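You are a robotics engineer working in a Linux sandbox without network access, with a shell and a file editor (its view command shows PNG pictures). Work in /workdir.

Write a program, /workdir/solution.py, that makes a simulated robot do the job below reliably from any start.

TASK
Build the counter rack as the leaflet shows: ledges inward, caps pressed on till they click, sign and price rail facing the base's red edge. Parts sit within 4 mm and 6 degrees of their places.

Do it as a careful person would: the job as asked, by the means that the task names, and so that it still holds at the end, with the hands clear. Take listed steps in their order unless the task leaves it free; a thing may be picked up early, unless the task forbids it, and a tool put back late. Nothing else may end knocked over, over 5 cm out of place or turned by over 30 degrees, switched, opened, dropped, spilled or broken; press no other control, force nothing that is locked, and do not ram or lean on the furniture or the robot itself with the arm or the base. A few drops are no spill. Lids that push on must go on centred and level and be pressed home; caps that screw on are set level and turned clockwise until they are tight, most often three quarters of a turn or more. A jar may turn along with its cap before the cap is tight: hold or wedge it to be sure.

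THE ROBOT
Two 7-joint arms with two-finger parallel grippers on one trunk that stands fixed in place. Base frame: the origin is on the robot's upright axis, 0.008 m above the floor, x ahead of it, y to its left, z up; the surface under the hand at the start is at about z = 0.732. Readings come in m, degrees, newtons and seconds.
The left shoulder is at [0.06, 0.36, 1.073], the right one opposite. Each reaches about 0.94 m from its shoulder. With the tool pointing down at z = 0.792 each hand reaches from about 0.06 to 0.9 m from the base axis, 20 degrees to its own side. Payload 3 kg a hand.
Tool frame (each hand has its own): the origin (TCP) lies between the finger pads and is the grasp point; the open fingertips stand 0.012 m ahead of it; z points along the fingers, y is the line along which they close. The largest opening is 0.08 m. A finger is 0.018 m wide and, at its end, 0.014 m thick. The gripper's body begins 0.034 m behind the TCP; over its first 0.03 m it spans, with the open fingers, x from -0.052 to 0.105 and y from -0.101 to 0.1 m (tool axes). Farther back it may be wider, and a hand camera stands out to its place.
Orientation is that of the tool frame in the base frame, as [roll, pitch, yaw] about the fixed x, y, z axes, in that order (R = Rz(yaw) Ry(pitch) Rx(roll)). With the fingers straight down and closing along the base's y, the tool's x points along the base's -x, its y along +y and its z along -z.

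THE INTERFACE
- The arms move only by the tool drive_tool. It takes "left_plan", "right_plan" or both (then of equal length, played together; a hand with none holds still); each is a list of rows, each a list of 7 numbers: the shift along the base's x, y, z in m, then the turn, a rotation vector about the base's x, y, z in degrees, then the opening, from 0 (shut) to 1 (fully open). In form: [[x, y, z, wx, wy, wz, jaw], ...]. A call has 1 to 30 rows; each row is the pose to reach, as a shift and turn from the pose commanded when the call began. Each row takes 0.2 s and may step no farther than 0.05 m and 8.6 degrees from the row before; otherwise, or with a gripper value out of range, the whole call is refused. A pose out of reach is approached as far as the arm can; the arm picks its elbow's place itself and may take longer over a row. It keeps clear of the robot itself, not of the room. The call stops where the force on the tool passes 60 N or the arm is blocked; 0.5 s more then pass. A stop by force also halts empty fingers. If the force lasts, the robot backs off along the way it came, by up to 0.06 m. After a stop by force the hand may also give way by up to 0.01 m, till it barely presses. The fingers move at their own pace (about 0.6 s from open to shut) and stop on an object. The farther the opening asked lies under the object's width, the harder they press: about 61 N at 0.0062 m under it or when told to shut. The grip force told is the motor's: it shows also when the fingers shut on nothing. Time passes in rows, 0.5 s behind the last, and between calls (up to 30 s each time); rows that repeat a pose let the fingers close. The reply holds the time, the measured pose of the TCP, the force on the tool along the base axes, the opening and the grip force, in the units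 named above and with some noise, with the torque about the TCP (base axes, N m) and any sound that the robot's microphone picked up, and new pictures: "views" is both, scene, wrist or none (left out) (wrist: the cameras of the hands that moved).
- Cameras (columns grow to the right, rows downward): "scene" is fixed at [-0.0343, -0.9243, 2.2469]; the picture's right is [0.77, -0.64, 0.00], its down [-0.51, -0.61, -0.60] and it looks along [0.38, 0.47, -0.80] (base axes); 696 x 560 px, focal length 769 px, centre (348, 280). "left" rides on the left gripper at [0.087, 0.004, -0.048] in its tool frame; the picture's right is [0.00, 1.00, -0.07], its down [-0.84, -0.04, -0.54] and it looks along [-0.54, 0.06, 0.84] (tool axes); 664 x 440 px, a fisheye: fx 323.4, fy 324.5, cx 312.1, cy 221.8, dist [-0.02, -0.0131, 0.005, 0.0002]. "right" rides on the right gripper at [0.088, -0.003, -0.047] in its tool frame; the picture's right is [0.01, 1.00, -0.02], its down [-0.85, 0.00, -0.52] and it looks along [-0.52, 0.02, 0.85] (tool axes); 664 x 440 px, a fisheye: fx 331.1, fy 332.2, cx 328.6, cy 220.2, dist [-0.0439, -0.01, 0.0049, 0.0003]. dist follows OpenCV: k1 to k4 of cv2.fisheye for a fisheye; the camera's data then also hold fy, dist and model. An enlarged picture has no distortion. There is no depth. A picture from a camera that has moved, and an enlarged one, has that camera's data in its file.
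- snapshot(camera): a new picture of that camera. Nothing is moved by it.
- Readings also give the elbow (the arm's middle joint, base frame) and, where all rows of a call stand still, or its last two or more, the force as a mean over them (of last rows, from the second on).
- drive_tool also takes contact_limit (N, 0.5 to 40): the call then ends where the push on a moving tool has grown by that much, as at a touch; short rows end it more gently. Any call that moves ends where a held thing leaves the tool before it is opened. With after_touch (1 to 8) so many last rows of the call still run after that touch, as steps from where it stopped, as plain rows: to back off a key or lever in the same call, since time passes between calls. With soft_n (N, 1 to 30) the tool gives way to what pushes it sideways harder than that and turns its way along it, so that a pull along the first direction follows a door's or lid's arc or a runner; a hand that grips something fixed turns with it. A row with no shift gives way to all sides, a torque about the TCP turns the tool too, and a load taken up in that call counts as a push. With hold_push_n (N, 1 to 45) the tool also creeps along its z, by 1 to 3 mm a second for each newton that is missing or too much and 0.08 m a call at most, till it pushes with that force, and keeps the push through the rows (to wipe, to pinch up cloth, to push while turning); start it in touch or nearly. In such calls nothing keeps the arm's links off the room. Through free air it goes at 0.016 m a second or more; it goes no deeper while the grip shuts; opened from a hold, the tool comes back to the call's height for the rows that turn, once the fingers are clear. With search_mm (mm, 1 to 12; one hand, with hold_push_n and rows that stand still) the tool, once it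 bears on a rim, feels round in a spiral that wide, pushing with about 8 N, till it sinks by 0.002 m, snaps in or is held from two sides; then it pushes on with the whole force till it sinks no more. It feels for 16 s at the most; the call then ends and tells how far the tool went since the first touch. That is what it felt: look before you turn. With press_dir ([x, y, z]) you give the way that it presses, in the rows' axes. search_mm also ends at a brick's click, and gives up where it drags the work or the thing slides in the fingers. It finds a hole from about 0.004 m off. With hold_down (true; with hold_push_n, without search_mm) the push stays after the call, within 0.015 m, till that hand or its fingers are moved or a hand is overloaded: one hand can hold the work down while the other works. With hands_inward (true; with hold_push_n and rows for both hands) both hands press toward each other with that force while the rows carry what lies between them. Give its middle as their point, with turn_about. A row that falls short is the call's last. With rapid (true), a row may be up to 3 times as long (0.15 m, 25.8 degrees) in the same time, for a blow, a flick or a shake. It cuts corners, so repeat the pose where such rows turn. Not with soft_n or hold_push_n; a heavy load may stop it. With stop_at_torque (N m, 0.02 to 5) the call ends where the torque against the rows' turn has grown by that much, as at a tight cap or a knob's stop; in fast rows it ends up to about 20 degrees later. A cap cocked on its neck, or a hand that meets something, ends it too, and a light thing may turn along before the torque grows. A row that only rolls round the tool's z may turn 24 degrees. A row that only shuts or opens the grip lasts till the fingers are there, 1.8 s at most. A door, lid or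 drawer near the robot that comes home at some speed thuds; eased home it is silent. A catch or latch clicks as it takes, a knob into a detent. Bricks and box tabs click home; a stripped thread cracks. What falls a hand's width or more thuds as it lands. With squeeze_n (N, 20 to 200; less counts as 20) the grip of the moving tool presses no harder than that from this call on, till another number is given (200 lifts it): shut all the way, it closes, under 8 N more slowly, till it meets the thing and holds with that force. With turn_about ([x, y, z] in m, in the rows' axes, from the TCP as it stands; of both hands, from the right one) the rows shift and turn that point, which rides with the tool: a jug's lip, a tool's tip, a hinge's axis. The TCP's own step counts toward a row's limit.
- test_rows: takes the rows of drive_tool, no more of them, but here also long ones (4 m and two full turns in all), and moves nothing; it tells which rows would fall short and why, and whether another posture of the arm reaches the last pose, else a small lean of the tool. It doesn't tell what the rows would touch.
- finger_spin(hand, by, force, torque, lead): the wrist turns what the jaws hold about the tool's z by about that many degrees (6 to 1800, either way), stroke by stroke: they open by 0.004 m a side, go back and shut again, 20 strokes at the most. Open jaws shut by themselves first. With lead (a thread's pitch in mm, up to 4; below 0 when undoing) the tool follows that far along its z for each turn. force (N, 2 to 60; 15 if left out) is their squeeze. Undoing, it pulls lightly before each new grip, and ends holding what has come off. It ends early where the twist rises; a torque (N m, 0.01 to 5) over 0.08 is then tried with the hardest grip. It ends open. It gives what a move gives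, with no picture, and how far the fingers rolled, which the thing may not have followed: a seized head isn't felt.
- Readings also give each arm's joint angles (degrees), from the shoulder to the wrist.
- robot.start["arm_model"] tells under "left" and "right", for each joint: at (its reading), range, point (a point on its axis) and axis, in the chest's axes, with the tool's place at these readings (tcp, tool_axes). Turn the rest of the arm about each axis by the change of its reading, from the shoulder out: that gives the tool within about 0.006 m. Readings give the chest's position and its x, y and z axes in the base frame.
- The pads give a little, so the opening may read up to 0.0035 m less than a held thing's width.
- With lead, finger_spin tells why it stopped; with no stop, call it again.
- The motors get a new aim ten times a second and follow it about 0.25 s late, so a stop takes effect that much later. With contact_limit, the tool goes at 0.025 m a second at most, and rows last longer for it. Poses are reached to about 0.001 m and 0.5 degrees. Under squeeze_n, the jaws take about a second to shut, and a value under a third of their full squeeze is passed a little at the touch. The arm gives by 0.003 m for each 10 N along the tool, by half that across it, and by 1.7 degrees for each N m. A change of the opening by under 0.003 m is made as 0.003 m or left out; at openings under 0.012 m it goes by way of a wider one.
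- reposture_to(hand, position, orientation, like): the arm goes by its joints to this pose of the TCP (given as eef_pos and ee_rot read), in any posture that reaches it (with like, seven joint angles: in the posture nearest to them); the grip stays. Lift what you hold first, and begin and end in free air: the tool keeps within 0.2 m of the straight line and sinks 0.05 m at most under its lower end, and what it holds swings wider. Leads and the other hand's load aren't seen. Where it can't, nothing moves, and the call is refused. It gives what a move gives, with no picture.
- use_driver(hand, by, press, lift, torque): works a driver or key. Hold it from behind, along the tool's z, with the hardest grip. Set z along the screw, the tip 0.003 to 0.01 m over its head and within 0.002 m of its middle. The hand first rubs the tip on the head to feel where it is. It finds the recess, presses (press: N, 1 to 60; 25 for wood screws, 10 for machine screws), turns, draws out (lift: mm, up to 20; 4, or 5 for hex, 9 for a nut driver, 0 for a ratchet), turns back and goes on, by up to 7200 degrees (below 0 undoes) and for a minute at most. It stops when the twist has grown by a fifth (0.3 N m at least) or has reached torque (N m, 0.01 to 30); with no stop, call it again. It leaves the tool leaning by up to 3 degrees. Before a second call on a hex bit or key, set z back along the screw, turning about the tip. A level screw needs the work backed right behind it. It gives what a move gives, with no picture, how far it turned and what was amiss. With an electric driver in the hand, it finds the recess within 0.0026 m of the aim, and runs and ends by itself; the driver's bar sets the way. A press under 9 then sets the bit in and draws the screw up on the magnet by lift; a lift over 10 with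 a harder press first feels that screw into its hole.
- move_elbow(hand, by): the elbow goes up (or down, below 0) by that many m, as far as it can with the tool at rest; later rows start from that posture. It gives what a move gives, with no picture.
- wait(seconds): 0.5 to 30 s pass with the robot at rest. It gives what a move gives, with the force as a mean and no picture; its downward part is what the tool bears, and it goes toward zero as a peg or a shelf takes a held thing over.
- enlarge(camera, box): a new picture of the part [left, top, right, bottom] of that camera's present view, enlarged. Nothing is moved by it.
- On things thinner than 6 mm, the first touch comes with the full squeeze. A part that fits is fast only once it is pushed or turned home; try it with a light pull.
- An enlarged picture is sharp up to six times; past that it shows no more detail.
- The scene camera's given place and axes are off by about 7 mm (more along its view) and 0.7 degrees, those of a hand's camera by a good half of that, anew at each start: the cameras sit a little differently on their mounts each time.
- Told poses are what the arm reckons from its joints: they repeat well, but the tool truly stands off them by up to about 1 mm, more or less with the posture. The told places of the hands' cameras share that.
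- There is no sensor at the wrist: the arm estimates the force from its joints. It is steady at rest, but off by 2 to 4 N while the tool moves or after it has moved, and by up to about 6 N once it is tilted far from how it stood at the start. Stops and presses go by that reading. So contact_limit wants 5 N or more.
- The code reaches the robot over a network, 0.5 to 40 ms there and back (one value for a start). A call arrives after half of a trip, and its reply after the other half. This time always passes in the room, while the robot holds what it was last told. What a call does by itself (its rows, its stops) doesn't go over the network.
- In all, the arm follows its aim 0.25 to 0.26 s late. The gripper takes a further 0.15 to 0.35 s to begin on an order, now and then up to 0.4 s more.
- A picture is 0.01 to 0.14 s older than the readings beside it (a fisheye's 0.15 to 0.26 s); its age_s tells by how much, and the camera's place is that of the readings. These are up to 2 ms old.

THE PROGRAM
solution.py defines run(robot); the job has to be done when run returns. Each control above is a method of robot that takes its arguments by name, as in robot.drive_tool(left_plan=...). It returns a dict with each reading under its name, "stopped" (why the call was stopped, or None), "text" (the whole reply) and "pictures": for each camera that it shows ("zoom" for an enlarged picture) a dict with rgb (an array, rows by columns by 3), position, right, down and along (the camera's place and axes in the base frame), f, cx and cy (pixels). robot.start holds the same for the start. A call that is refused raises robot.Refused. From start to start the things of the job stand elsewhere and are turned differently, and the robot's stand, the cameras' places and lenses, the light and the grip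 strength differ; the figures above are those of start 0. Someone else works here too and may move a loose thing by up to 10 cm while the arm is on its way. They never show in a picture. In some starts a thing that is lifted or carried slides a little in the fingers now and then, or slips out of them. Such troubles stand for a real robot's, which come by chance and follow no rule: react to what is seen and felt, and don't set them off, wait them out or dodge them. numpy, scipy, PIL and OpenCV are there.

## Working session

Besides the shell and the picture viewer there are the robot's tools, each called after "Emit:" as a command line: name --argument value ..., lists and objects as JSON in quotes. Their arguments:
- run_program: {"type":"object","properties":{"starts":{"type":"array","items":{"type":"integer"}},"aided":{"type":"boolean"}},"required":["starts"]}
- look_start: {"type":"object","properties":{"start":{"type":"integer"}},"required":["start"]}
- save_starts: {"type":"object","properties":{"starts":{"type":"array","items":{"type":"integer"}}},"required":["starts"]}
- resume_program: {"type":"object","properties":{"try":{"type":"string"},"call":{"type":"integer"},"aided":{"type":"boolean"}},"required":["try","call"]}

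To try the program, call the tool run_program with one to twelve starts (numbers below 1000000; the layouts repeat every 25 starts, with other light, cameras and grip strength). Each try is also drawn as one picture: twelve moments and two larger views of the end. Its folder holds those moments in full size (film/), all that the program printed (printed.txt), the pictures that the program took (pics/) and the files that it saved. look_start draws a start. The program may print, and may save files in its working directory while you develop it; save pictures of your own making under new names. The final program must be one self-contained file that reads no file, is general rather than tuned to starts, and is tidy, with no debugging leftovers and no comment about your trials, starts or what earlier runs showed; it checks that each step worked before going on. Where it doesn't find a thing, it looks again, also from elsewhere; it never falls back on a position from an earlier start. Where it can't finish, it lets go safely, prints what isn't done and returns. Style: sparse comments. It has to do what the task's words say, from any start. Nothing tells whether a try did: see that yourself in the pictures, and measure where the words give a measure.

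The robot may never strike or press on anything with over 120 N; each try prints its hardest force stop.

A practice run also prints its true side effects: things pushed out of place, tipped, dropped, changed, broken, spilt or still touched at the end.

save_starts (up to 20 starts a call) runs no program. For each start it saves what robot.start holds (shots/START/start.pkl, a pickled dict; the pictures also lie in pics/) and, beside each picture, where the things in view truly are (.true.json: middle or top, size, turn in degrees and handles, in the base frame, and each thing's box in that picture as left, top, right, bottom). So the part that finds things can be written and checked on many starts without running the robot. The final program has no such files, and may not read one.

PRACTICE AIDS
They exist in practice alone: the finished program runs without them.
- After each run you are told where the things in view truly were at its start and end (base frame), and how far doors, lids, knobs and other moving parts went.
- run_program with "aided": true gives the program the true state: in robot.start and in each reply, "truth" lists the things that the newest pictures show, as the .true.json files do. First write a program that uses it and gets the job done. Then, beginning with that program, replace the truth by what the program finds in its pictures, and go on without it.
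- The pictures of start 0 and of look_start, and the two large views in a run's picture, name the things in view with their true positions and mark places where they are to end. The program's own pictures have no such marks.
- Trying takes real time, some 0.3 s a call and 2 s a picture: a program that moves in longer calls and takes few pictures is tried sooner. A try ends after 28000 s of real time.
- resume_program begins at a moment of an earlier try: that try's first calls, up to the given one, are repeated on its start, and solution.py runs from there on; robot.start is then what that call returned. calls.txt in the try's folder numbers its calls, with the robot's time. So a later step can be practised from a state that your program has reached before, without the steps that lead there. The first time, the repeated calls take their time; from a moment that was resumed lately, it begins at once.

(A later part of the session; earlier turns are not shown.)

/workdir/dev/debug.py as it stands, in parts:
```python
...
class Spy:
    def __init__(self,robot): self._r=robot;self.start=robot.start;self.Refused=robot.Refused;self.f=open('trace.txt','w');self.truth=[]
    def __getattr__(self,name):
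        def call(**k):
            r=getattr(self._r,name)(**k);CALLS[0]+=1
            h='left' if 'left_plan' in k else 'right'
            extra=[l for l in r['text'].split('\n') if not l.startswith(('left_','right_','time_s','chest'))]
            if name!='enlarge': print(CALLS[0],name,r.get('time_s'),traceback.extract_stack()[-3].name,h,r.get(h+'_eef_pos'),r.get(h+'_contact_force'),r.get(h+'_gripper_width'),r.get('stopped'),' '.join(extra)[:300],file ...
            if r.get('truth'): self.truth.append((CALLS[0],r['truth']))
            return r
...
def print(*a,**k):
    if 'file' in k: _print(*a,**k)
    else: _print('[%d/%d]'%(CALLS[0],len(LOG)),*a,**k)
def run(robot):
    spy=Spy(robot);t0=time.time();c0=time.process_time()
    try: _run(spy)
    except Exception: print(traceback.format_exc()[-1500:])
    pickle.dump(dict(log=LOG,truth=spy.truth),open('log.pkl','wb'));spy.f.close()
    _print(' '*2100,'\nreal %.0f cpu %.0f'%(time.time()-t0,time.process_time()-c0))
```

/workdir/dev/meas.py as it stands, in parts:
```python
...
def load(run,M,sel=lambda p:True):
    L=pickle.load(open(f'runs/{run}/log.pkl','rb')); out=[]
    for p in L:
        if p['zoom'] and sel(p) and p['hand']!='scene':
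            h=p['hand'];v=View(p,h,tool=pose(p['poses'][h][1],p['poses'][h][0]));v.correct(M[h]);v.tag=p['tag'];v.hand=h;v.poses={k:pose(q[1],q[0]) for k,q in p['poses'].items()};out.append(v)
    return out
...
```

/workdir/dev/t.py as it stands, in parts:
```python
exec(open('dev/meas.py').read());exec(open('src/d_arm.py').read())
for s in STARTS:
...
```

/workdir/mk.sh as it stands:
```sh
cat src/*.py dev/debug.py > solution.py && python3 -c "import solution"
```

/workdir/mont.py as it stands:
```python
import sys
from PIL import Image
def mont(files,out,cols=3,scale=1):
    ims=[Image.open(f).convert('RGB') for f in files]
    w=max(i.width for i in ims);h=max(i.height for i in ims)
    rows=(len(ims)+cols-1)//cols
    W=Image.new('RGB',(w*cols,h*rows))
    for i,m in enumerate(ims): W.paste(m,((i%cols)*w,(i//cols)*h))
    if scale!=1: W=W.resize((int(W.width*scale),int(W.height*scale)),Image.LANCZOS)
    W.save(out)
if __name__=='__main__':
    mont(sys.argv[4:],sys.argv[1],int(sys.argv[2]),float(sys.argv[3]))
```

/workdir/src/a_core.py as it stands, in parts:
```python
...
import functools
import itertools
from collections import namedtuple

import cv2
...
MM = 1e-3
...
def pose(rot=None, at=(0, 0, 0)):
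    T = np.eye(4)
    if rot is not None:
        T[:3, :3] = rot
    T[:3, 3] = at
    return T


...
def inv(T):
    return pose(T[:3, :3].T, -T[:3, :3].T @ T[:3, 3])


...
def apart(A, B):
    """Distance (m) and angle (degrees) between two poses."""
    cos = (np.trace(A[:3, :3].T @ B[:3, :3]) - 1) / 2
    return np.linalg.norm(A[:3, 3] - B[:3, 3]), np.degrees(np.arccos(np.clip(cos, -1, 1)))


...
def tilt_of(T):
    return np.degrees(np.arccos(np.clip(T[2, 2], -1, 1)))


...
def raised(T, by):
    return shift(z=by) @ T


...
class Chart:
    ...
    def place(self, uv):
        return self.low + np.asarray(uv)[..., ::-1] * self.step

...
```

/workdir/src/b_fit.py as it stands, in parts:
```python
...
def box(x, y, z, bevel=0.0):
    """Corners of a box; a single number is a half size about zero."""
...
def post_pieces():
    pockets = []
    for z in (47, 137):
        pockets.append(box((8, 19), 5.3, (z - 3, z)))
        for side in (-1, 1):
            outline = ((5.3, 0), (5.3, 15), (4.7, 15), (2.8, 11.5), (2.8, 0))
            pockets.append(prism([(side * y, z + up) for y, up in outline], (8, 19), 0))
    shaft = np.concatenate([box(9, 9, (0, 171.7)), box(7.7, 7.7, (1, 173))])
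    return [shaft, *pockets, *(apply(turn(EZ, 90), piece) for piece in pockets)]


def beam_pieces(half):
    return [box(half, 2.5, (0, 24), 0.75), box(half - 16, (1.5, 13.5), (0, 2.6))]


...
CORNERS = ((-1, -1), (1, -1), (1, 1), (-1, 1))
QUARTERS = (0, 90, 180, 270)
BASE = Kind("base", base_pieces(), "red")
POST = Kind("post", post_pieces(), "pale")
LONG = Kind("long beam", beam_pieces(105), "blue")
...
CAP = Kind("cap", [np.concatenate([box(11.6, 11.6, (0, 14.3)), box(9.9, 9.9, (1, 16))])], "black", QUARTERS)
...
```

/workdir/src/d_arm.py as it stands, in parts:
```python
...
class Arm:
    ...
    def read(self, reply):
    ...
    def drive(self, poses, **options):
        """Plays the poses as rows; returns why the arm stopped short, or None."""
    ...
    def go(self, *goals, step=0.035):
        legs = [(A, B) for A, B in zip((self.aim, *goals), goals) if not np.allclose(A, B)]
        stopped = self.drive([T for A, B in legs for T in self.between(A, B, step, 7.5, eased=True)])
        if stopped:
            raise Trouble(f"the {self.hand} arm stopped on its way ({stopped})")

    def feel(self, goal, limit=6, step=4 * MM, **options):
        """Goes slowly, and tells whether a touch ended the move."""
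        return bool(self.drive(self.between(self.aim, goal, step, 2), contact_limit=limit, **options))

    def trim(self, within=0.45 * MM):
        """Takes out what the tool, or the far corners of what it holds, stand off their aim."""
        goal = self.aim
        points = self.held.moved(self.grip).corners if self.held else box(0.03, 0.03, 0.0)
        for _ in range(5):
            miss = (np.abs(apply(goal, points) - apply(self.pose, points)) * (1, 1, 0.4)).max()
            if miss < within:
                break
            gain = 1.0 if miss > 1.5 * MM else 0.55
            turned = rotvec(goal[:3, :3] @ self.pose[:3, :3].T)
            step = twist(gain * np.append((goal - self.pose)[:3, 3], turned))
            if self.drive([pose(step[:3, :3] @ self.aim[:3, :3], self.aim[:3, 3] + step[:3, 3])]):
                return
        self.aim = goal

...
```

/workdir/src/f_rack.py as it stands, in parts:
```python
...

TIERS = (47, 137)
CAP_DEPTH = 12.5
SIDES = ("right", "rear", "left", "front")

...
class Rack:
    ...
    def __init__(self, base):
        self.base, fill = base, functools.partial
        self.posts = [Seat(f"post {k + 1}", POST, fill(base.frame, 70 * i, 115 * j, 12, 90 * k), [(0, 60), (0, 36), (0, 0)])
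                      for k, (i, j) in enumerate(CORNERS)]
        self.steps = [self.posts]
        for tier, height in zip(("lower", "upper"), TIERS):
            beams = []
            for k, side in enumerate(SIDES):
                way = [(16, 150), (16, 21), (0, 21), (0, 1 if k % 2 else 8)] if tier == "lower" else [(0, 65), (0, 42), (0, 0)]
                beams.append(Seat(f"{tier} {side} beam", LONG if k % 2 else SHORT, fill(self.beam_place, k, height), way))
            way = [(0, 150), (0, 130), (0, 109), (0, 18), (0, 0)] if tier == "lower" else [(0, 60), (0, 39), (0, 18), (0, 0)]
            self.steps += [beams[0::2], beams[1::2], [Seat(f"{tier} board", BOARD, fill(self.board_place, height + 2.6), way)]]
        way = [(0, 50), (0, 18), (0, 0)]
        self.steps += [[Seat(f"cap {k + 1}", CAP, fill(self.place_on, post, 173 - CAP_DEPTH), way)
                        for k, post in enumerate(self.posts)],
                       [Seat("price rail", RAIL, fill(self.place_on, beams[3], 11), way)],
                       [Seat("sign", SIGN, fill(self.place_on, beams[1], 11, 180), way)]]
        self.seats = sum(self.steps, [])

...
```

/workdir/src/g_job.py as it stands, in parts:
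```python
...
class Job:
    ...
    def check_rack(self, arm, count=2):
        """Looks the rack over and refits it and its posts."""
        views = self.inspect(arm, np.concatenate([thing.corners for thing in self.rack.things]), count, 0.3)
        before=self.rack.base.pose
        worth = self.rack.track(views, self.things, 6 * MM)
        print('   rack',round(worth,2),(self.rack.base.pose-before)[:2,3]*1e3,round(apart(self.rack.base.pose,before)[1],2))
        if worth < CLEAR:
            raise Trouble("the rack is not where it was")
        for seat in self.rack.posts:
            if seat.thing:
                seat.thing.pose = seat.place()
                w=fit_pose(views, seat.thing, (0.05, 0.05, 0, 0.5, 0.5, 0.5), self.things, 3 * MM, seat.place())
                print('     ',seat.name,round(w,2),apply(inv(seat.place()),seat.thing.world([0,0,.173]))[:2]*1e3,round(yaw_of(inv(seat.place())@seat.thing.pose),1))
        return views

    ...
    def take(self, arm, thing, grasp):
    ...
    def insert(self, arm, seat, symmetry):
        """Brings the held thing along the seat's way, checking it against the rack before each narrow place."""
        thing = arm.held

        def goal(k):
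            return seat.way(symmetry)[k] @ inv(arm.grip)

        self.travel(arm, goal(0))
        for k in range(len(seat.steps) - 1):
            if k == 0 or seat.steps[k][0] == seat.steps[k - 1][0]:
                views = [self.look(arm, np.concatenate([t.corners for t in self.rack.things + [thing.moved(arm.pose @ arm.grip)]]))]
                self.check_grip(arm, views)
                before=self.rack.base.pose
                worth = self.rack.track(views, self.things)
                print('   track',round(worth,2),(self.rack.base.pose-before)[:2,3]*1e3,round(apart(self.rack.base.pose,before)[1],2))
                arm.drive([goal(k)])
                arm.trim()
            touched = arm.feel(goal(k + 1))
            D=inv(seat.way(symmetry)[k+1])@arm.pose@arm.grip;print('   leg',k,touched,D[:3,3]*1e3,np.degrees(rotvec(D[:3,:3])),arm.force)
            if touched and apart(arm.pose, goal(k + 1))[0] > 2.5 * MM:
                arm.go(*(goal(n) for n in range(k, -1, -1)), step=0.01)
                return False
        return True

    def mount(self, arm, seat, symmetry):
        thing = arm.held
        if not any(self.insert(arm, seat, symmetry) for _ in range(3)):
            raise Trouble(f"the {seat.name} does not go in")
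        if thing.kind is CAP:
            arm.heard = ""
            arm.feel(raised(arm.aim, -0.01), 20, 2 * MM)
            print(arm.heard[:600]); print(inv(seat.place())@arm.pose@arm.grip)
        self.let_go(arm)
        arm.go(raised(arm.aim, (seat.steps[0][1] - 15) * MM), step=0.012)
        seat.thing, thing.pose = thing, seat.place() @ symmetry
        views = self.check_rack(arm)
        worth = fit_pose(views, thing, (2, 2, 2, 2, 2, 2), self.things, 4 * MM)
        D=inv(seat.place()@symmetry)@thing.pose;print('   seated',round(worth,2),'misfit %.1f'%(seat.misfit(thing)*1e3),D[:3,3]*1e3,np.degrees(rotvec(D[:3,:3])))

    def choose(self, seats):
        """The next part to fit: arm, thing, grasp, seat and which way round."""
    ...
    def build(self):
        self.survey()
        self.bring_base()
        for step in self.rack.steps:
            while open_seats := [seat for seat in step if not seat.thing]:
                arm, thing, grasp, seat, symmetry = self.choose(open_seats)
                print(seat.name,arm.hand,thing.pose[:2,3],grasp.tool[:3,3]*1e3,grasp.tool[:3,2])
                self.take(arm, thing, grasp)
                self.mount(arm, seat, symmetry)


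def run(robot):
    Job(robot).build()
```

```bash
cd /workdir && python3 - <<'E'
import re
def sub(f,a,b):
    s=open(f).read(); assert a in s,(f,a); open(f,'w').write(s.replace(a,b))
sub('src/b_fit.py','for z in (47, 137):','for z in TIERS:')
sub('src/b_fit.py','(0, 171.7)), box(7.7, 7.7, (1, 173))','(0, 172.5)), box(7.7, 7.7, (1, 173.8))')
sub('src/b_fit.py','((5.3, 0), (5.3, 15), (4.7, 15), (2.8, 11.5), (2.8, 0))','((5.3, 0), (5.3, 14.5), (4.7, 14.5), (2.8, 11), (2.8, 0))')
sub('src/b_fit.py','(1.5, 13.5), (0, 2.6)','(1.5, 13.5), (0, 2.8)')
sub('src/b_fit.py','QUARTERS = (0, 90, 180, 270)\n','QUARTERS = (0, 90, 180, 270)\nTIERS = (48, 138)\n')
sub('src/f_rack.py','TIERS = (47, 137)\nCAP_DEPTH = 12.5\n','')
sub('src/f_rack.py','173 - CAP_DEPTH','166')
sub('src/f_rack.py','height + 2.6','height + 3')
sub('src/d_arm.py','def trim(self, within=0.45 * MM)','def trim(self, within=0.6 * MM)')
sub('src/d_arm.py','for _ in range(5):\n            miss','for _ in range(3):\n            miss')
sub('src/d_arm.py','limit=6,','limit=8,')
sub('src/g_job.py','''            arm.feel(raised(arm.aim, -0.01), 20, 2 * MM)
            print(arm.heard[:600]); print(inv(seat.place())@arm.pose@arm.grip)
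''','''            top = arm.aim
            while "heard" not in arm.heard and arm.force[2] < 46 and apart(top, arm.aim)[0] < 0.035:
                arm.drive([raised(arm.aim, -3 * MM)] * 2)
            D=inv(seat.place()@symmetry)@arm.pose@arm.grip;print('   pressed',re.findall('heard.*',arm.heard),arm.force,D[:3,3]*1e3)
            arm.go(top, step=5 * MM)
''')
sub('src/a_core.py','import itertools\n','import itertools\nimport re\n')
sub('src/g_job.py','touched = arm.feel(goal(k + 1))','touched = arm.feel(goal(k + 1), 12 if thing.kind is CAP else 8)')
sub('src/g_job.py','''                arm, thing, grasp, seat, symmetry = self.choose(open_seats)
                print(seat.name,arm.hand,thing.pose[:2,3],grasp.tool[:3,3]*1e3,grasp.tool[:3,2])
                self.take(arm, thing, grasp)
''','''                arm, thing, grasp, seat, symmetry = self.choose(open_seats)
                print(seat.name,arm.hand,thing.pose[:2,3],grasp.tool[:3,3]*1e3,grasp.tool[:3,2])
                try: self.take(arm, thing, grasp)
                except Trouble as e:
                    print('TROUBLE',e)
                    if 'had been' not in str(e): raise
                    continue
''')
sub('src/g_job.py',"""                print('     ',seat.name,round(w,2),""","""                if w<.7 or tilt_of(seat.thing.pose)>.4: print('     ',seat.name,round(w,2),""")
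sub('dev/debug.py',"if not l.startswith(('left_','right_',","if not l.startswith(('left_','right_','left joints','right joints',")
sub('dev/debug.py',"h='left' if 'left_plan' in k else 'right'","h=self.h='left' if 'left_plan' in k else 'right' if 'right_plan' in k else self.h")
sub('dev/debug.py',"self.truth=[]","self.truth=[];self.h='left'")
sub('dev/debug.py',"            if r.get('truth')","            if 'heard' in r['text']: print('  HEARD',re.findall('heard.*',r['text']))\n            if r.get('truth')")
sub('dev/debug.py',"' '*2100","'\\n'*3000")
E
sh mk.sh
```

```text
(no output)
```

Emit:
run_program --starts '[1,2,3,4,5,6,7,8]' --aided true

```text
start 1: the program ran to its end; ended at 245 s after 149 calls; force stops 0; side effects: none; picture: runs/012_start1/film.png
truly, at the start (base frame, m): shelf board middle [0.671, 0.491, 0.763], turned 7.0 degrees; yellow header sign middle [0.936, 0.374, 0.796], turned 70.0 degrees; green price rail middle [0.89, 0.391, 0.777], turned 70.0 degrees; shelf board middle [0.641, 0.312, 0.763], turned 6.0 degrees; counter rack base middle [0.756, 0.088, 0.767], turned -68.0 degrees; long beam middle [0.624, 0.005, 0.758], turned -85.0 degrees; long beam middle [0.556, 0.02, 0.758], turned -85.0 degrees; short beam middle [0.815, -0.075, 0.758], turned 9.0 degrees; short beam middle [0.805, -0.118, 0.758], turned 2.0 degrees; short beam middle [0.823, -0.171, 0.758], turned 5.0 degrees; long beam middle [0.661, -0.244, 0.758], turned -93.0 degrees; long beam middle [0.606, -0.217, 0.758], turned -77.0 degrees; short beam middle [0.83, -0.216, 0.758], turned 23.0 degrees; rack post middle [0.846, -0.262, 0.843], turned 117.0 degrees; rack post middle [0.799, -0.286, 0.843], turned 27.0 degrees; rack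 post middle [0.881, -0.311, 0.843], turned 27.0 degrees
truly, at the end (base frame, m): shelf board middle [0.671, 0.491, 0.763], turned 7.0 degrees; yellow header sign middle [0.936, 0.374, 0.796], turned 70.0 degrees; green price rail middle [0.89, 0.391, 0.777], turned 70.0 degrees; shelf board middle [0.641, 0.312, 0.763], turned 6.0 degrees; counter rack base middle [0.756, 0.088, 0.767], turned -68.0 degrees; long beam middle [0.734, -0.527, 0.758], turned -150.0 degrees; long beam middle [0.556, 0.02, 0.758], turned -85.0 degrees; short beam middle [0.74, -0.469, 0.758], turned 30.0 degrees; short beam middle [0.738, -0.4, 0.758], turned 60.0 degrees; short beam middle [0.823, -0.171, 0.758], turned 5.0 degrees; long beam middle [0.677, -0.329, 0.758], turned -90.0 degrees; long beam middle [0.606, -0.217, 0.758], turned -77.0 degrees; short beam middle [0.83, -0.216, 0.758], turned 23.0 degrees; rack post middle [0.846, -0.262, 0.843], turned 117.0 degrees; rack post middle [0.799, -0.286, 0.843], turned 27.0 degrees; rack post middle [0.881, -0.311, 0.843], turned 27.0 degrees













































































































































































































































































































































































































































































































































































































































































































































































































































































































































































































































































































































































































































































































































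




































































































































































































































































































































































































































































































































































































































































































































































































































































































































































































































































































































































































































 
real 298 cpu 32

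start 2: the program ran to its end; ended at 224 s after 139 calls; force stops 0; side effects: none; picture: runs/012_start2/film.png
truly, at the start (base frame, m): shelf board middle [0.624, 0.457, 0.753], turned -9.0 degrees; yellow header sign middle [0.882, 0.363, 0.785], turned 57.0 degrees; green price rail middle [0.841, 0.389, 0.766], turned 57.0 degrees; shelf board middle [0.655, 0.269, 0.753], turned 5.0 degrees; counter rack base middle [0.752, 0.038, 0.756], turned -76.0 degrees; long beam middle [0.626, 0.003, 0.748], turned -78.0 degrees; long beam middle [0.556, 0.076, 0.748], turned -93.0 degrees; short beam middle [0.81, -0.122, 0.748], turned -2.0 degrees; short beam middle [0.786, -0.167, 0.748], turned 7.0 degrees; short beam middle [0.827, -0.221, 0.748], turned 7.0 degrees; long beam middle [0.619, -0.276, 0.748], turned -95.0 degrees; long beam middle [0.579, -0.251, 0.748], turned -91.0 degrees; short beam middle [0.801, -0.275, 0.748], turned 15.0 degrees; rack post middle [0.882, -0.322, 0.831], turned 89.0 degrees; rack post middle [0.83, -0.321, 0.831], turned -1.0 degrees; rack post middle [0.891, -0.38, 0.831], turned -4.0 degrees
truly, at the end (base frame, m): shelf board middle [0.624, 0.457, 0.753], turned -9.0 degrees; yellow header sign middle [0.882, 0.363, 0.785], turned 57.0 degrees; green price rail middle [0.841, 0.389, 0.766], turned 57.0 degrees; shelf board middle [0.655, 0.269, 0.753], turned 5.0 degrees; counter rack base middle [0.752, 0.038, 0.756], turned -76.0 degrees; long beam middle [0.683, -0.457, 0.748], turned 0.0 degrees; long beam middle [0.563, -0.046, 0.744], turned -109.0 degrees; short beam middle [0.7, -0.366, 0.748], turned -90.0 degrees; short beam middle [0.786, -0.167, 0.748], turned 7.0 degrees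; short beam middle [0.827, -0.221, 0.748], turned 7.0 degrees; long beam middle [0.628, -0.317, 0.748], turned -90.0 degrees; long beam middle [0.579, -0.251, 0.748], turned -91.0 degrees; short beam middle [0.801, -0.275, 0.748], turned 15.0 degrees; rack post middle [0.882, -0.322, 0.831], turned 89.0 degrees; rack post middle [0.83, -0.321, 0.831], turned -1.0 degrees; rack post middle [0.891, -0.38, 0.831], turned -4.0 degrees












































































































































































































































































































































































































































































































































































































































































































































































































































































































































































































































































































































































































































































































































































































































































































































































































































































































































































































































































































































































































































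





































































































































































































































































































































































































































































































































 
real 281 cpu 30

start 3: the program ran to its end; ended at 265 s after 169 calls; force stops 0; side effects: none; picture: runs/012_start3/film.png
truly, at the start (base frame, m): shelf board middle [0.66, 0.443, 0.754], turned 2.0 degrees; yellow header sign middle [0.875, 0.352, 0.787], turned -89.0 degrees; green price rail middle [0.826, 0.351, 0.767], turned -89.0 degrees; shelf board middle [0.672, 0.265, 0.754], turned 1.0 degrees; counter rack base middle [0.776, 0.047, 0.758], turned -90.0 degrees; long beam middle [0.582, 0.04, 0.749], turned -88.0 degrees; long beam middle [0.629, 0.053, 0.749], turned -91.0 degrees; short beam middle [0.817, -0.123, 0.749], turned -11.0 degrees; short beam middle [0.789, -0.193, 0.749], turned -4.0 degrees; short beam middle [0.817, -0.242, 0.749], turned -15.0 degrees; long beam middle [0.608, -0.228, 0.749], turned -91.0 degrees; long beam middle [0.564, -0.192, 0.749], turned -88.0 degrees; short beam middle [0.769, -0.297, 0.749], turned -4.0 degrees; rack post middle [0.846, -0.367, 0.834], turned 74.0 degrees; rack post middle [0.795, -0.353, 0.834], turned -16.0 degrees; rack post middle [0.839, -0.427, 0.834], turned -16.0 degrees
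truly, at the end (base frame, m): shelf board middle [0.66, 0.443, 0.754], turned 2.0 degrees; yellow header sign middle [0.875, 0.352, 0.787], turned -89.0 degrees; green price rail middle [0.826, 0.351, 0.767], turned -89.0 degrees; shelf board middle [0.672, 0.265, 0.754], turned 1.0 degrees; counter rack base middle [0.776, 0.047, 0.758], turned -90.0 degrees; long beam middle [0.734, -0.563, 0.749], turned -150.0 degrees; long beam middle [0.629, 0.053, 0.749], turned -91.0 degrees; short beam middle [0.741, -0.505, 0.749], turned 30.0 degrees; short beam middle [0.789, -0.193, 0.749], turned -4.0 degrees; short beam middle [0.817, -0.242, 0.749], turned -15.0 degrees; long beam middle [0.576, -0.245, 0.749], turned -90.0 degrees; long beam middle [0.669, -0.414, 0.749], turned -94.0 degrees; short beam middle [0.769, -0.297, 0.749], turned -4.0 degrees; rack post middle [0.846, -0.367, 0.834], turned 74.0 degrees; rack post middle [0.795, -0.353, 0.834], turned -16.0 degrees; rack post middle [0.839, -0.427, 0.834], turned -16.0 degrees




























































































































































































































































































































































































































































































































































































































































































































































































































































































































































































































































































































































































































































































































































































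





















































































































































































































































































































































































































































































































































































































































































































































































































































































































































































































































































































































































 
real 317 cpu 31

start 4: the program ran to its end; ended at 254 s after 147 calls; force stops 0; side effects: none; picture: runs/012_start4/film.png
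truly, at the start (base frame, m): shelf board middle [0.655, 0.434, 0.754], turned -3.0 degrees; yellow header sign middle [0.865, 0.342, 0.788], turned -91.0 degrees; green price rail middle [0.814, 0.343, 0.768], turned -91.0 degrees; shelf board middle [0.658, 0.274, 0.754], turned 6.0 degrees; counter rack base middle [0.761, 0.046, 0.757], turned -85.0 degrees; long beam middle [0.627, 0.077, 0.748], turned -81.0 degrees; long beam middle [0.565, 0.087, 0.748], turned -80.0 degrees; short beam middle [0.79, -0.135, 0.748], turned -4.0 degrees; short beam middle [0.819, -0.173, 0.748], turned 2.0 degrees; short beam middle [0.81, -0.21, 0.748], turned 2.0 degrees; long beam middle [0.644, -0.293, 0.748], turned -90.0 degrees; long beam middle [0.582, -0.295, 0.748], turned -99.0 degrees; short beam middle [0.848, -0.253, 0.748], turned 4.0 degrees; rack post middle [0.89, -0.324, 0.836], turned 92.0 degrees; rack post middle [0.835, -0.326, 0.836], turned 2.0 degrees; rack post middle [0.903, -0.384, 0.836], turned 2.0 degrees
truly, at the end (base frame, m): shelf board middle [0.655, 0.434, 0.754], turned -3.0 degrees; yellow header sign middle [0.865, 0.342, 0.788], turned -91.0 degrees; green price rail middle [0.814, 0.343, 0.768], turned -91.0 degrees; shelf board middle [0.658, 0.274, 0.754], turned 6.0 degrees; counter rack base middle [0.675, 0.005, 0.757], turned -72.0 degrees; long beam middle [0.685, -0.455, 0.748], turned -150.0 degrees; long beam middle [0.697, -0.503, 0.748], turned -150.0 degrees; short beam middle [0.723, -0.315, 0.748], turned -60.0 degrees; short beam middle [0.819, -0.173, 0.748], turned 2.0 degrees; short beam middle [0.81, -0.21, 0.748], turned 2.0 degrees; long beam middle [0.644, -0.293, 0.748], turned -90.0 degrees; long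 beam middle [0.582, -0.295, 0.748], turned -99.0 degrees; short beam middle [0.848, -0.253, 0.748], turned 4.0 degrees; rack post middle [0.89, -0.324, 0.836], turned 92.0 degrees; rack post middle [0.835, -0.326, 0.836], turned 2.0 degrees; rack post middle [0.903, -0.384, 0.836], turned 2.0 degrees

















































































































































































































































































































































































































































































































































































































































































































































































































































































































































































































































































































































































































































































































































































































































































































































































































































































































































































































































































































































































































































































































































































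
































































































































































































































































































































































































 
real 301 cpu 32

start 5: the program ran to its end; ended at 260 s after 161 calls; force stops 0; side effects: none; picture: runs/012_start5/film.png
truly, at the start (base frame, m): shelf board middle [0.639, 0.488, 0.766], turned -7.0 degrees; yellow header sign middle [0.85, 0.403, 0.8], turned 97.0 degrees; green price rail middle [0.799, 0.396, 0.78], turned 97.0 degrees; shelf board middle [0.659, 0.297, 0.766], turned 5.0 degrees; counter rack base middle [0.805, 0.087, 0.77], turned -83.0 degrees; long beam middle [0.62, 0.014, 0.76], turned -98.0 degrees; long beam middle [0.56, 0.014, 0.76], turned -87.0 degrees; short beam middle [0.842, -0.097, 0.76], turned -1.0 degrees; short beam middle [0.832, -0.149, 0.76], turned 9.0 degrees; short beam middle [0.851, -0.189, 0.76], turned 17.0 degrees; long beam middle [0.673, -0.216, 0.76], turned -84.0 degrees; long beam middle [0.596, -0.219, 0.76], turned -93.0 degrees; short beam middle [0.862, -0.243, 0.76], turned 11.0 degrees; rack post middle [0.845, -0.334, 0.848], turned 114.0 degrees; rack post middle [0.795, -0.356, 0.848], turned 24.0 degrees; rack post middle [0.88, -0.385, 0.848], turned 24.0 degrees
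truly, at the end (base frame, m): shelf board middle [0.639, 0.488, 0.766], turned -7.0 degrees; yellow header sign middle [0.85, 0.403, 0.8], turned 97.0 degrees; green price rail middle [0.799, 0.396, 0.78], turned 97.0 degrees; shelf board middle [0.659, 0.297, 0.766], turned 5.0 degrees; counter rack base middle [0.805, 0.087, 0.77], turned -83.0 degrees; long beam middle [0.62, 0.014, 0.76], turned -98.0 degrees; long beam middle [0.56, 0.014, 0.76], turned -87.0 degrees; short beam middle [0.726, -0.528, 0.76], turned 29.0 degrees; short beam middle [0.715, -0.482, 0.76], turned 30.0 degrees; short beam middle [0.851, -0.189, 0.76], turned 17.0 degrees; long beam middle [0.677, -0.355, 0.76], turned -90.0 degrees; long beam middle [0.615, -0.365, 0.76], turned -90.0 degrees; short beam middle [0.862, -0.243, 0.76], turned 11.0 degrees; rack post middle [0.845, -0.334, 0.848], turned 114.0 degrees; rack post middle [0.795, -0.356, 0.848], turned 24.0 degrees; rack post middle [0.88, -0.385, 0.848], turned 24.0 degrees
















































































































































































































































































































































































































































































































































































































































































































































































































































































































































































































































































































































































































































































































































































































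

































































































































































































































































































































































































































































































































































































































































































































































































































































































































































































































































































































































 
real 311 cpu 32

start 6: the program ran to its end; ended at 256 s after 159 calls; force stops 0; side effects: none; picture: runs/012_start6/film.png
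truly, at the start (base frame, m): shelf board middle [0.648, 0.441, 0.759], turned 9.0 degrees; yellow header sign middle [0.856, 0.337, 0.792], turned 94.0 degrees; green price rail middle [0.807, 0.333, 0.772], turned -86.0 degrees; shelf board middle [0.665, 0.275, 0.759], turned 2.0 degrees; counter rack base middle [0.749, 0.031, 0.762], turned -82.0 degrees; long beam middle [0.617, 0.008, 0.753], turned -87.0 degrees; long beam middle [0.565, 0.086, 0.753], turned -93.0 degrees; short beam middle [0.877, -0.131, 0.753], turned -6.0 degrees; short beam middle [0.82, -0.182, 0.753], turned 13.0 degrees; short beam middle [0.856, -0.22, 0.753], turned 3.0 degrees; long beam middle [0.655, -0.221, 0.753], turned -87.0 degrees; long beam middle [0.59, -0.285, 0.753], turned -101.0 degrees; short beam middle [0.821, -0.277, 0.753], turned 6.0 degrees; rack post middle [0.832, -0.343, 0.839], turned 86.0 degrees; rack post middle [0.779, -0.339, 0.839], turned -4.0 degrees; rack post middle [0.837, -0.403, 0.839], turned 0.0 degrees
truly, at the end (base frame, m): shelf board middle [0.648, 0.441, 0.759], turned 9.0 degrees; yellow header sign middle [0.856, 0.337, 0.792], turned 94.0 degrees; green price rail middle [0.807, 0.333, 0.772], turned -86.0 degrees; shelf board middle [0.665, 0.275, 0.759], turned 2.0 degrees; counter rack base middle [0.813, 0.048, 0.762], turned -80.0 degrees; long beam middle [0.708, -0.468, 0.753], turned 0.0 degrees; long beam middle [0.67, -0.516, 0.753], turned 180.0 degrees; short beam middle [0.877, -0.131, 0.753], turned -6.0 degrees; short beam middle [0.82, -0.182, 0.753], turned 13.0 degrees; short beam middle [0.856, -0.22, 0.753], turned 3.0 degrees; long beam middle [0.652, -0.33, 0.753], turned -90.0 degrees; long beam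 middle [0.593, -0.341, 0.753], turned -90.0 degrees; short beam middle [0.821, -0.277, 0.753], turned 6.0 degrees; rack post middle [0.832, -0.343, 0.839], turned 86.0 degrees; rack post middle [0.779, -0.339, 0.839], turned -4.0 degrees; rack post middle [0.837, -0.403, 0.839], turned 0.0 degrees




















































































































































































































































































































































































































































































































































































































































































































































































































































































































































































































































































































































































































































































































































































































































































































































































































































































































































































































































































































































































































































































































































































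





























































































































































































































































































































































































 
real 302 cpu 31

start 7: the program ran to its end; ended at 471 s after 308 calls; force stops 0; side effects: rack short beam is still touched; picture: runs/012_start7/film.png
truly, at the start (base frame, m): shelf board middle [0.694, 0.421, 0.761], turned -24.0 degrees; yellow header sign middle [0.916, 0.283, 0.793], turned -83.0 degrees; green price rail middle [0.868, 0.277, 0.774], turned -83.0 degrees; shelf board middle [0.678, 0.199, 0.761], turned 3.0 degrees; counter rack base middle [0.785, -0.031, 0.764], turned -82.0 degrees; long beam middle [0.614, 0.006, 0.755], turned -92.0 degrees; long beam middle [0.568, -0.047, 0.755], turned -91.0 degrees; short beam middle [0.796, -0.203, 0.755], turned 17.0 degrees; short beam middle [0.794, -0.253, 0.755], turned 2.0 degrees; short beam middle [0.782, -0.295, 0.755], turned -1.0 degrees; long beam middle [0.643, -0.311, 0.755], turned -80.0 degrees; long beam middle [0.579, -0.281, 0.755], turned -92.0 degrees; short beam middle [0.822, -0.359, 0.755], turned 2.0 degrees; rack post middle [0.79, -0.413, 0.839], turned 125.0 degrees; rack post middle [0.747, -0.443, 0.839], turned 35.0 degrees; rack post middle [0.832, -0.455, 0.839], turned 30.0 degrees
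truly, at the end (base frame, m): shelf board middle [0.694, 0.421, 0.761], turned -24.0 degrees; yellow header sign middle [0.916, 0.283, 0.793], turned -83.0 degrees; green price rail middle [0.868, 0.277, 0.774], turned -83.0 degrees; shelf board middle [0.678, 0.199, 0.761], turned 3.0 degrees; counter rack base middle [0.661, -0.049, 0.764], turned -82.0 degrees; long beam middle [0.555, -0.571, 0.755], turned -90.0 degrees; long beam middle [0.627, -0.523, 0.755], turned -90.0 degrees; short beam middle [0.796, -0.203, 0.755], turned 17.0 degrees; short beam middle [0.794, -0.253, 0.755], turned 2.0 degrees; short beam middle [0.679, -0.17, 0.96], turned 9.0 degrees; long beam middle [0.643, -0.311, 0.755], turned -80.0 degrees; long beam middle [0.58, -0.342, 0.755], turned -90.0 degrees; short beam middle [0.822, -0.359, 0.755], turned 2.0 degrees; rack post middle [0.708, 0.065, 0.839], turned -172.0 degrees; rack post middle [0.583, 0.047, 0.839], turned -82.0 degrees; rack post middle [0.615, -0.163, 0.839], turned 8.0 degrees

































































































































































































































































































































































































































































































































































































































































































































































































































































































































































































































































































































































































































































































































































































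
















































































































































































































































































































































































































































































































































































































































































































































































































































































































































































































































































































































































 
real 487 cpu 37

start 8: the program did not end by itself; ended at 88 s after 62 calls; force stops 0; side effects: none; picture: runs/012_start8/film.png
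truly, at the start (base frame, m): shelf board middle [0.687, 0.369, 0.754], turned 15.0 degrees; yellow header sign middle [0.909, 0.225, 0.786], turned 91.0 degrees; green price rail middle [0.862, 0.224, 0.767], turned 91.0 degrees; shelf board middle [0.659, 0.194, 0.754], turned 0.0 degrees; counter rack base middle [0.782, -0.029, 0.758], turned -94.0 degrees; long beam middle [0.648, -0.057, 0.749], turned -94.0 degrees; long beam middle [0.568, -0.065, 0.749], turned -88.0 degrees; short beam middle [0.747, -0.185, 0.749], turned 0.0 degrees; short beam middle [0.773, -0.245, 0.749], turned 2.0 degrees; short beam middle [0.76, -0.324, 0.749], turned -12.0 degrees; long beam middle [0.623, -0.331, 0.749], turned -100.0 degrees; long beam middle [0.569, -0.344, 0.749], turned -98.0 degrees; short beam middle [0.888, -0.309, 0.749], turned 1.0 degrees; rack post middle [0.815, -0.445, 0.831], turned 71.0 degrees; rack post middle [0.767, -0.428, 0.831], turned -19.0 degrees; rack post middle [0.805, -0.501, 0.831], turned -15.0 degrees
truly, at the end (base frame, m): shelf board middle [0.687, 0.369, 0.754], turned 15.0 degrees; yellow header sign middle [0.909, 0.225, 0.786], turned 91.0 degrees; green price rail middle [0.862, 0.224, 0.767], turned 91.0 degrees; shelf board middle [0.659, 0.194, 0.754], turned 0.0 degrees; counter rack base middle [0.782, -0.029, 0.758], turned -94.0 degrees; long beam middle [0.648, -0.057, 0.749], turned -94.0 degrees; long beam middle [0.568, -0.065, 0.749], turned -88.0 degrees; short beam middle [0.747, -0.185, 0.749], turned 0.0 degrees; short beam middle [0.773, -0.245, 0.749], turned 2.0 degrees; short beam middle [0.76, -0.324, 0.749], turned -12.0 degrees; long beam middle [0.623, -0.331, 0.749], turned -100.0 degrees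; long beam middle [0.569, -0.344, 0.749], turned -98.0 degrees; short beam middle [0.888, -0.309, 0.749], turned 1.0 degrees; rack post middle [0.815, -0.445, 0.831], turned 71.0 degrees; rack post middle [0.767, -0.428, 0.831], turned -19.0 degrees; rack post middle [0.805, -0.501, 0.831], turned -15.0 degrees
```

```bash
cd /workdir; for s in 1 2 3 4 5 6 7 8; do echo "== $s"; grep -v '^ *$' runs/012_start$s/printed.txt | grep -v '^  ' | grep -v 'width\|grip 0.[6-9].>0.[89]\|confirm.* 0.[89][0-9] \[\|Traceback\|track 0.[789]\|leg . False\|rack 0.[789]\|costs\|real ' | cut -c1-150 | tail -13; done
```

```text
== 1
[62/20] base [0.76 0.09] [array([ 0.67, -0.01]), array([ 0.67, -0.01])] ['long beam', 'long beam', 'long beam', 'short beam', 'short beam', 'cap']
[62/20] aside long beam [ 0.66 -0.24] [ 0.67 -0.33]
[65/21]    confirm long beam 0.78 [-0.11 -0.21] 0.02
[81/23] aside short beam [ 0.81 -0.12] [ 0.74 -0.4 ]
[97/26] aside cap [ 0.67 -0.11] [ 0.6  -0.35]
[116/29] aside short beam [ 0.82 -0.08] [ 0.74 -0.47]
[133/32] aside long beam [0.62 0.  ] [ 0.73 -0.52]
[136/33]    confirm long beam 0.8 [-0.38  0.29] 0.0
<run_path>.Trouble: there is no room to put a long beam aside
== 2
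[62/20] base [0.75 0.04] [array([ 0.66, -0.02]), array([ 0.66, -0.02])] ['long beam', 'long beam', 'long beam', 'short beam', 'cap']
[62/20] aside long beam [ 0.61 -0.28] [ 0.62 -0.32]
[80/23] aside short beam [ 0.81 -0.13] [ 0.69 -0.37]
[97/26] aside cap [ 0.57 -0.11] [ 0.73 -0.22]
[113/29] aside long beam [0.62 0.  ] [ 0.68 -0.46]
[129/32] aside long beam [0.55 0.08] [ 0.68 -0.5 ]
<run_path>.Trouble: the right arm stopped on its way (stopped in row 7 (right hand): the held thing left the tool; the commanded pose is now the measu
== 3
[62/20] base [0.78 0.05] [array([ 0.66, -0.03]), array([ 0.66, -0.03])] ['long beam', 'long beam', 'long beam', 'long beam', 'short beam', 'cap', 'cap
[62/20] aside long beam [ 0.6  -0.23] [ 0.61 -0.32]
[80/23] aside long beam [ 0.56 -0.19] [ 0.66 -0.41]
[91/25]    grip 0.54>0.83 [ 0.52  0.42 -0.19] [0.52 0.38 0.14]
[98/26] aside cap [ 0.65 -0.18] [ 0.72 -0.35]
[117/29] aside cap [ 0.71 -0.17] [ 0.72 -0.46]
[134/32] aside short beam [ 0.82 -0.13] [ 0.74 -0.51]
[150/35] aside long beam [0.58 0.04] [ 0.73 -0.56]
<run_path>.Trouble: there is no room to put a long beam aside
== 4
[62/20] aside short beam [ 0.79 -0.14] [ 0.72 -0.32]
[79/23] aside cap [ 0.62 -0.12] [ 0.6  -0.43]
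[95/26] aside long beam [0.62 0.08] [ 0.68 -0.45]
[98/27]    confirm long beam 0.71 [-0.08 -0.12] 0.0
[112/29] aside long beam [0.56 0.09] [ 0.69 -0.5 ]
[115/30]    confirm long beam 0.75 [-0.05 -0.18] 0.03
[133/33]    confirm base 0.78 [0.24 0.35] 0.14
[147/35] rejected base 0.44 [ 0.58 -0.01]
[147/35] rejected base 0.26 [ 0.63 -0.15]
[147/35] rejected base 0.25 [ 0.63 -0.1 ]
[147/35] rejected base 0.23 [0.56 0.04]
[147/35] rejected base 0.33 [0.59 0.01]
IndexError: list index out of range
== 5
[62/20] base [0.81 0.09] [array([ 0.66, -0.06]), array([ 0.66, -0.06])] ['long beam', 'long beam', 'long beam', 'long beam', 'short beam', 'short beam
[62/20] aside long beam [ 0.59 -0.22] [ 0.61 -0.37]
[78/23] aside long beam [ 0.67 -0.22] [ 0.67 -0.35]
[94/26] aside cap [ 0.71 -0.18] [ 0.73 -0.39]
[110/29] aside short beam [ 0.83 -0.15] [ 0.72 -0.49]
[128/32] aside cap [ 0.72 -0.12] [ 0.62 -0.52]
[145/35] aside short beam [ 0.84 -0.1 ] [ 0.73 -0.53]
<run_path>.Trouble: there is no room to put a long beam aside
== 6
[62/20] base [0.75 0.03] [array([0.65, 0.03]), array([ 0.65, -0.04])] ['long beam', 'long beam', 'long beam', 'long beam', 'cap']
[62/20] aside long beam [ 0.58 -0.28] [ 0.59 -0.34]
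[78/23] aside long beam [ 0.65 -0.22] [ 0.65 -0.33]
[94/26] aside cap [ 0.74 -0.16] [ 0.71 -0.4 ]
[111/29] aside long beam [0.61 0.01] [ 0.71 -0.47]
[127/32] aside long beam [0.56 0.09] [ 0.67 -0.51]
[150/36]    confirm base 0.4 [-0.58 -1.02] 0.67
[159/39]    confirm base 0.31 [0.21 5.06] 0.19
<run_path>.Trouble: the base was not where it had been
== 7
[152/37] post 4 right [ 0.75 -0.45] [  0.     0.   164.37] [ 0.  0. -1.]
[179/43]    seated 0.84 misfit 0.2 [0.08 0.14 0.15] [0.05 0.02 0.01]
[179/43] post 2 right [ 0.78 -0.5 ] [  0.     0.   164.37] [ 0.  0. -1.]
[213/49]    seated 0.9 misfit 0.9 [-0.29 -0.38 -0.65] [-0.03  0.1  -0.36]
[213/49] post 3 right [ 0.8  -0.41] [  0.61   0.   164.35] [-0.09  0.   -1.  ]
[248/55]    seated 0.88 misfit 1.3 [ 0.1  -0.85 -0.85] [-0.16 -0.06  0.22]
[248/55] post 1 right [ 0.83 -0.46] [ -0.61   0.   164.35] [ 0.09  0.   -1.  ]
[281/61]    seated 0.84 misfit 0.9 [ 0.05 -0.25 -0.82] [-0.08 -0.08 -0.45]
[281/61] lower right beam right [ 0.78 -0.3 ] [-39.52   0.    24.69] [-0.42  0.   -0.91]
[296/64]    leg 0 True [ 0.8  -0.63 64.61] [-0.09  0.07 -0.28] [-0.5  1.7  2.1]
[302/65]    leg 0 True [ 0.35  0.43 65.  ] [ 0.32 -0.22  0.3 ] [-0.6  1.2  2.2]
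[307/66]    leg 0 True [ 0.37  0.05 64.95] [-0.02  0.37 -0.31] [-2.7  1.4  2.3]
<run_path>.Trouble: the lower right beam does not go in
== 8
```

```bash
cd /workdir && tail -c 1500 runs/012_start8/printed.txt; ls runs/012_start8; free -m; tail -12 runs/012_start2/trace.txt | cut -c1-250; cat > dev/tr.py <<'E'
import pickle,sys,numpy as np
D=pickle.load(open(f'runs/{sys.argv[1]}/log.pkl','rb'))
print(len(D['truth']), D['truth'][0][1][:1])
last=None
for c,t in D['truth']:
    m=[(np.round(x.get('middle'),3).tolist()) for x in t if sys.argv[2] in x['name']]
    if m and m!=last: print(c,m); last=m
E
python3 dev/tr.py 012_start6 base; awk '$1>=140 && $1<=150' runs/012_start6/trace.txt | cut -c1-100
```

```text
calls.txt
film
film.png
pics
printed.txt
solution.py
trace.txt
               total        used        free      shared  buff/cache   available
Mem:            3984         336        3609          13         259        3647
Swap:              0           0           0
126 drive_tool 205.0 go right [0.7065, -0.462, 0.7628] [0.6, 0.7, 0.3] 0.0043 None 
127 drive_tool 206.4 feel right [0.7063, -0.4623, 0.7572] [0.5, 1.4, 0.2] 0.0043 None 
128 drive_tool 207.8 set_jaw right [0.7065, -0.4623, 0.7564] [0.3, 1.4, 0.4] 0.0132 None 
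129 drive_tool 209.5 go right [0.7071, -0.4624, 0.797] [0.1, 0.2, -1.2] 0.0132 None 
130 drive_tool 214.4 go right [0.5495, 0.0529, 0.7968] [0.8, -0.4, 1.8] 0.0132 None 
131 wait 215.4 look right [0.5498, 0.0527, 0.797] [0.9, -0.4, 2.0] 0.0132 None 
133 drive_tool 216.8 go right [0.5504, 0.0531, 0.781] [0.1, 0.5, 2.2] 0.0163 None 
134 drive_tool 218.3 feel right [0.5499, 0.0526, 0.7566] [0.9, 0.4, 1.1] 0.0163 None 
135 drive_tool 219.5 set_jaw right [0.55, 0.0526, 0.7567] [0.7, 0.5, 0.9] 0.0043 None 
136 drive_tool 221.4 go right [0.5503, 0.0526, 0.7919] [0.6, 0.4, -1.2] 0.0043 None 
137 wait 222.4 look right [0.5503, 0.0526, 0.7918] [0.6, 0.5, -1.4] 0.0043 None 
139 drive_tool 224.3 go right [0.5836, -0.1159, 0.8063] [-1.8, 1.1, -0.1] 0.0 stopped in row 7 (right hand): the held thing left the tool; the commanded pose is now the measured one stopped in row 7 (right hand): the held thing left the tool; the com
159 [{'name': 'shelf board', 'centre': [0.648, 0.441, 0.759], 'size': [0.214, 0.125, 0.035], 'yaw': 9.0, 'tilt': 0, 'foot_top_z': [0.741, 0.776]}]
140 drive_tool 227.5 go right [0.6467, -0.5107, 0.8028] [0.3, -0.7, -0.4] 0.0042 None 
141 wait 228.5 look right [0.6474, -0.51, 0.8028] [1.1, -0.7, -0.4] 0.0042 None 
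143 drive_tool 229.9 go right [0.6466, -0.5101, 0.769] [-0.2, 0.4, -0.4] 0.0042 None 
144 drive_tool 231.2 feel right [0.6466, -0.5102, 0.7625] [-0.8, 0.6, -0.4] 0.0042 None 
145 drive_tool 232.6 set_jaw right [0.6466, -0.5102, 0.7625] [-0.7, 0.6, -0.3] 0.0132 None 
146 drive_tool 234.3 go right [0.6468, -0.5097, 0.8026] [0.9, 0.8, -1.0] 0.0132 None 
147 drive_tool 237.7 go right [0.3804, -0.5498, 1.1009] [1.7, 1.1, -0.7] 0.0132 None 
148 drive_tool 242.2 go left [0.6658, 0.1328, 0.8132] [1.0, 0.7, -0.8] 0.0801 None 
149 wait 243.2 look left [0.6657, 0.1331, 0.8133] [1.0, 0.6, -1.0] 0.0801 None Traceback (most recent call last):
  File "/workdir/dev/tr.py", line 6, in <module>
    m=[(np.round(x.get('middle'),3).tolist()) for x in t if sys.argv[2] in x['name']]
        ~~~~~~~~^^^^^^^^^^^^^^^^^^^
    return _wrapfunc(a, 'round', decimals=decimals, out=out)
    return _wrapit(obj, method, *args, **kwds)
    result = getattr(arr, method)(*args, **kwds)
TypeError: unsupported operand type(s) for *: 'NoneType' and 'float'
```

```bash
cd /workdir && sed -i "s/'middle'/'centre'/" dev/tr.py && python3 dev/tr.py 012_start6 base | tail -3; python3 dev/tr.py 012_start4 base | tail -4;  awk '$1>=133 && $1<=141' runs/012_start4/trace.txt | cut -c1-100; head -3 runs/012_start4/printed.txt | cut -c1-120; python3 - <<'E'
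import pickle
for s in ['010_start0']+['012_start%d'%k for k in range(1,8)]:
    D=pickle.load(open(f'runs/{s}/log.pkl','rb'))
    t0=D['truth'][0][1]; t1=D['truth'][-1][1]
    if s=='012_start2': print([x for x in t1 if 'long' in x['name']])
E
python3 mont.py pics/m1.png 2 0.7 $(ls runs/012_start4/pics/*zoom*.png | tail -2)
```

```text
159 [{'name': 'shelf board', 'centre': [0.648, 0.441, 0.759], 'size': [0.214, 0.125, 0.035], 'yaw': 9.0, 'tilt': 0, 'foot_top_z': [0.741, 0.776]}]
1 [[0.749, 0.031, 0.762]]
148 [[0.813, 0.048, 0.762]]
147 [{'name': 'shelf board', 'centre': [0.655, 0.434, 0.754], 'size': [0.22, 0.129, 0.035], 'yaw': -3.0, 'tilt': 0, 'foot_top_z': [0.736, 0.772]}]
1 [[0.761, 0.046, 0.757]]
138 [[0.675, 0.005, 0.757]]
134 drive_tool 229.1 go left [0.6808, 0.1562, 0.7927] [1.0, 1.6, 0.6] 0.0385 None 
135 drive_tool 229.8 trim left [0.682, 0.1552, 0.7928] [1.1, 0.7, 0.9] 0.0385 None 
136 drive_tool 231.4 feel left [0.6818, 0.1558, 0.7686] [-0.2, -0.2, -1.2] 0.0385 None 
137 drive_tool 232.5 set_jaw left [0.6818, 0.1558, 0.7687] [0.6, -1.5, -1.4] 0.0269 None 
138 drive_tool 238.9 go left [0.5708, 0.0933, 0.7696] [-2.0, 7.0, 1.5] 0.0308 None 
139 drive_tool 240.4 set_jaw left [0.5708, 0.0932, 0.7696] [-0.3, 1.2, 0.0] 0.0374 None 
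140 drive_tool 241.8 go left [0.5698, 0.0893, 0.8087] [0.2, 1.3, -3.1] 0.0374 None 
141 drive_tool 244.1 go left [0.6085, -0.0408, 0.9878] [0.2, 0.6, -1.1] 0.0374 None 
[62/20] base [0.76 0.05] [array([ 0.65, -0.02]), array([ 0.65, -0.02])] ['long beam', 'long beam', 'short beam', 'cap']
[62/20] aside short beam [ 0.79 -0.14] [ 0.72 -0.32]
[66/21]    confirm short beam 0.94 [-0.18  0.19] 0.02
[{'name': 'long beam', 'centre': [0.683, -0.457, 0.748], 'size': [0.202, 0.015, 0.023], 'yaw': 0.0, 'tilt': 0, 'foot_top_z': [0.736, 0.759]}, {'name': 'long beam', 'centre': [0.563, -0.046, 0.744], 'size': [0.202, 0.015, 0.023], 'yaw': -109.0, 'tilt': 90, 'foot_top_z': [0.736, 0.752]}, {'name': 'long beam', 'centre': [0.628, -0.317, 0.748], 'size': [0.202, 0.015, 0.023], 'yaw': -90.0, 'tilt': 0, 'foot_top_z': [0.736, 0.759]}, {'name': 'long beam', 'centre': [0.579, -0.251, 0.748], 'size': [0.202, 0.015, 0.023], 'yaw': -91.0, 'tilt': 0, 'foot_top_z': [0.736, 0.759]}]
```

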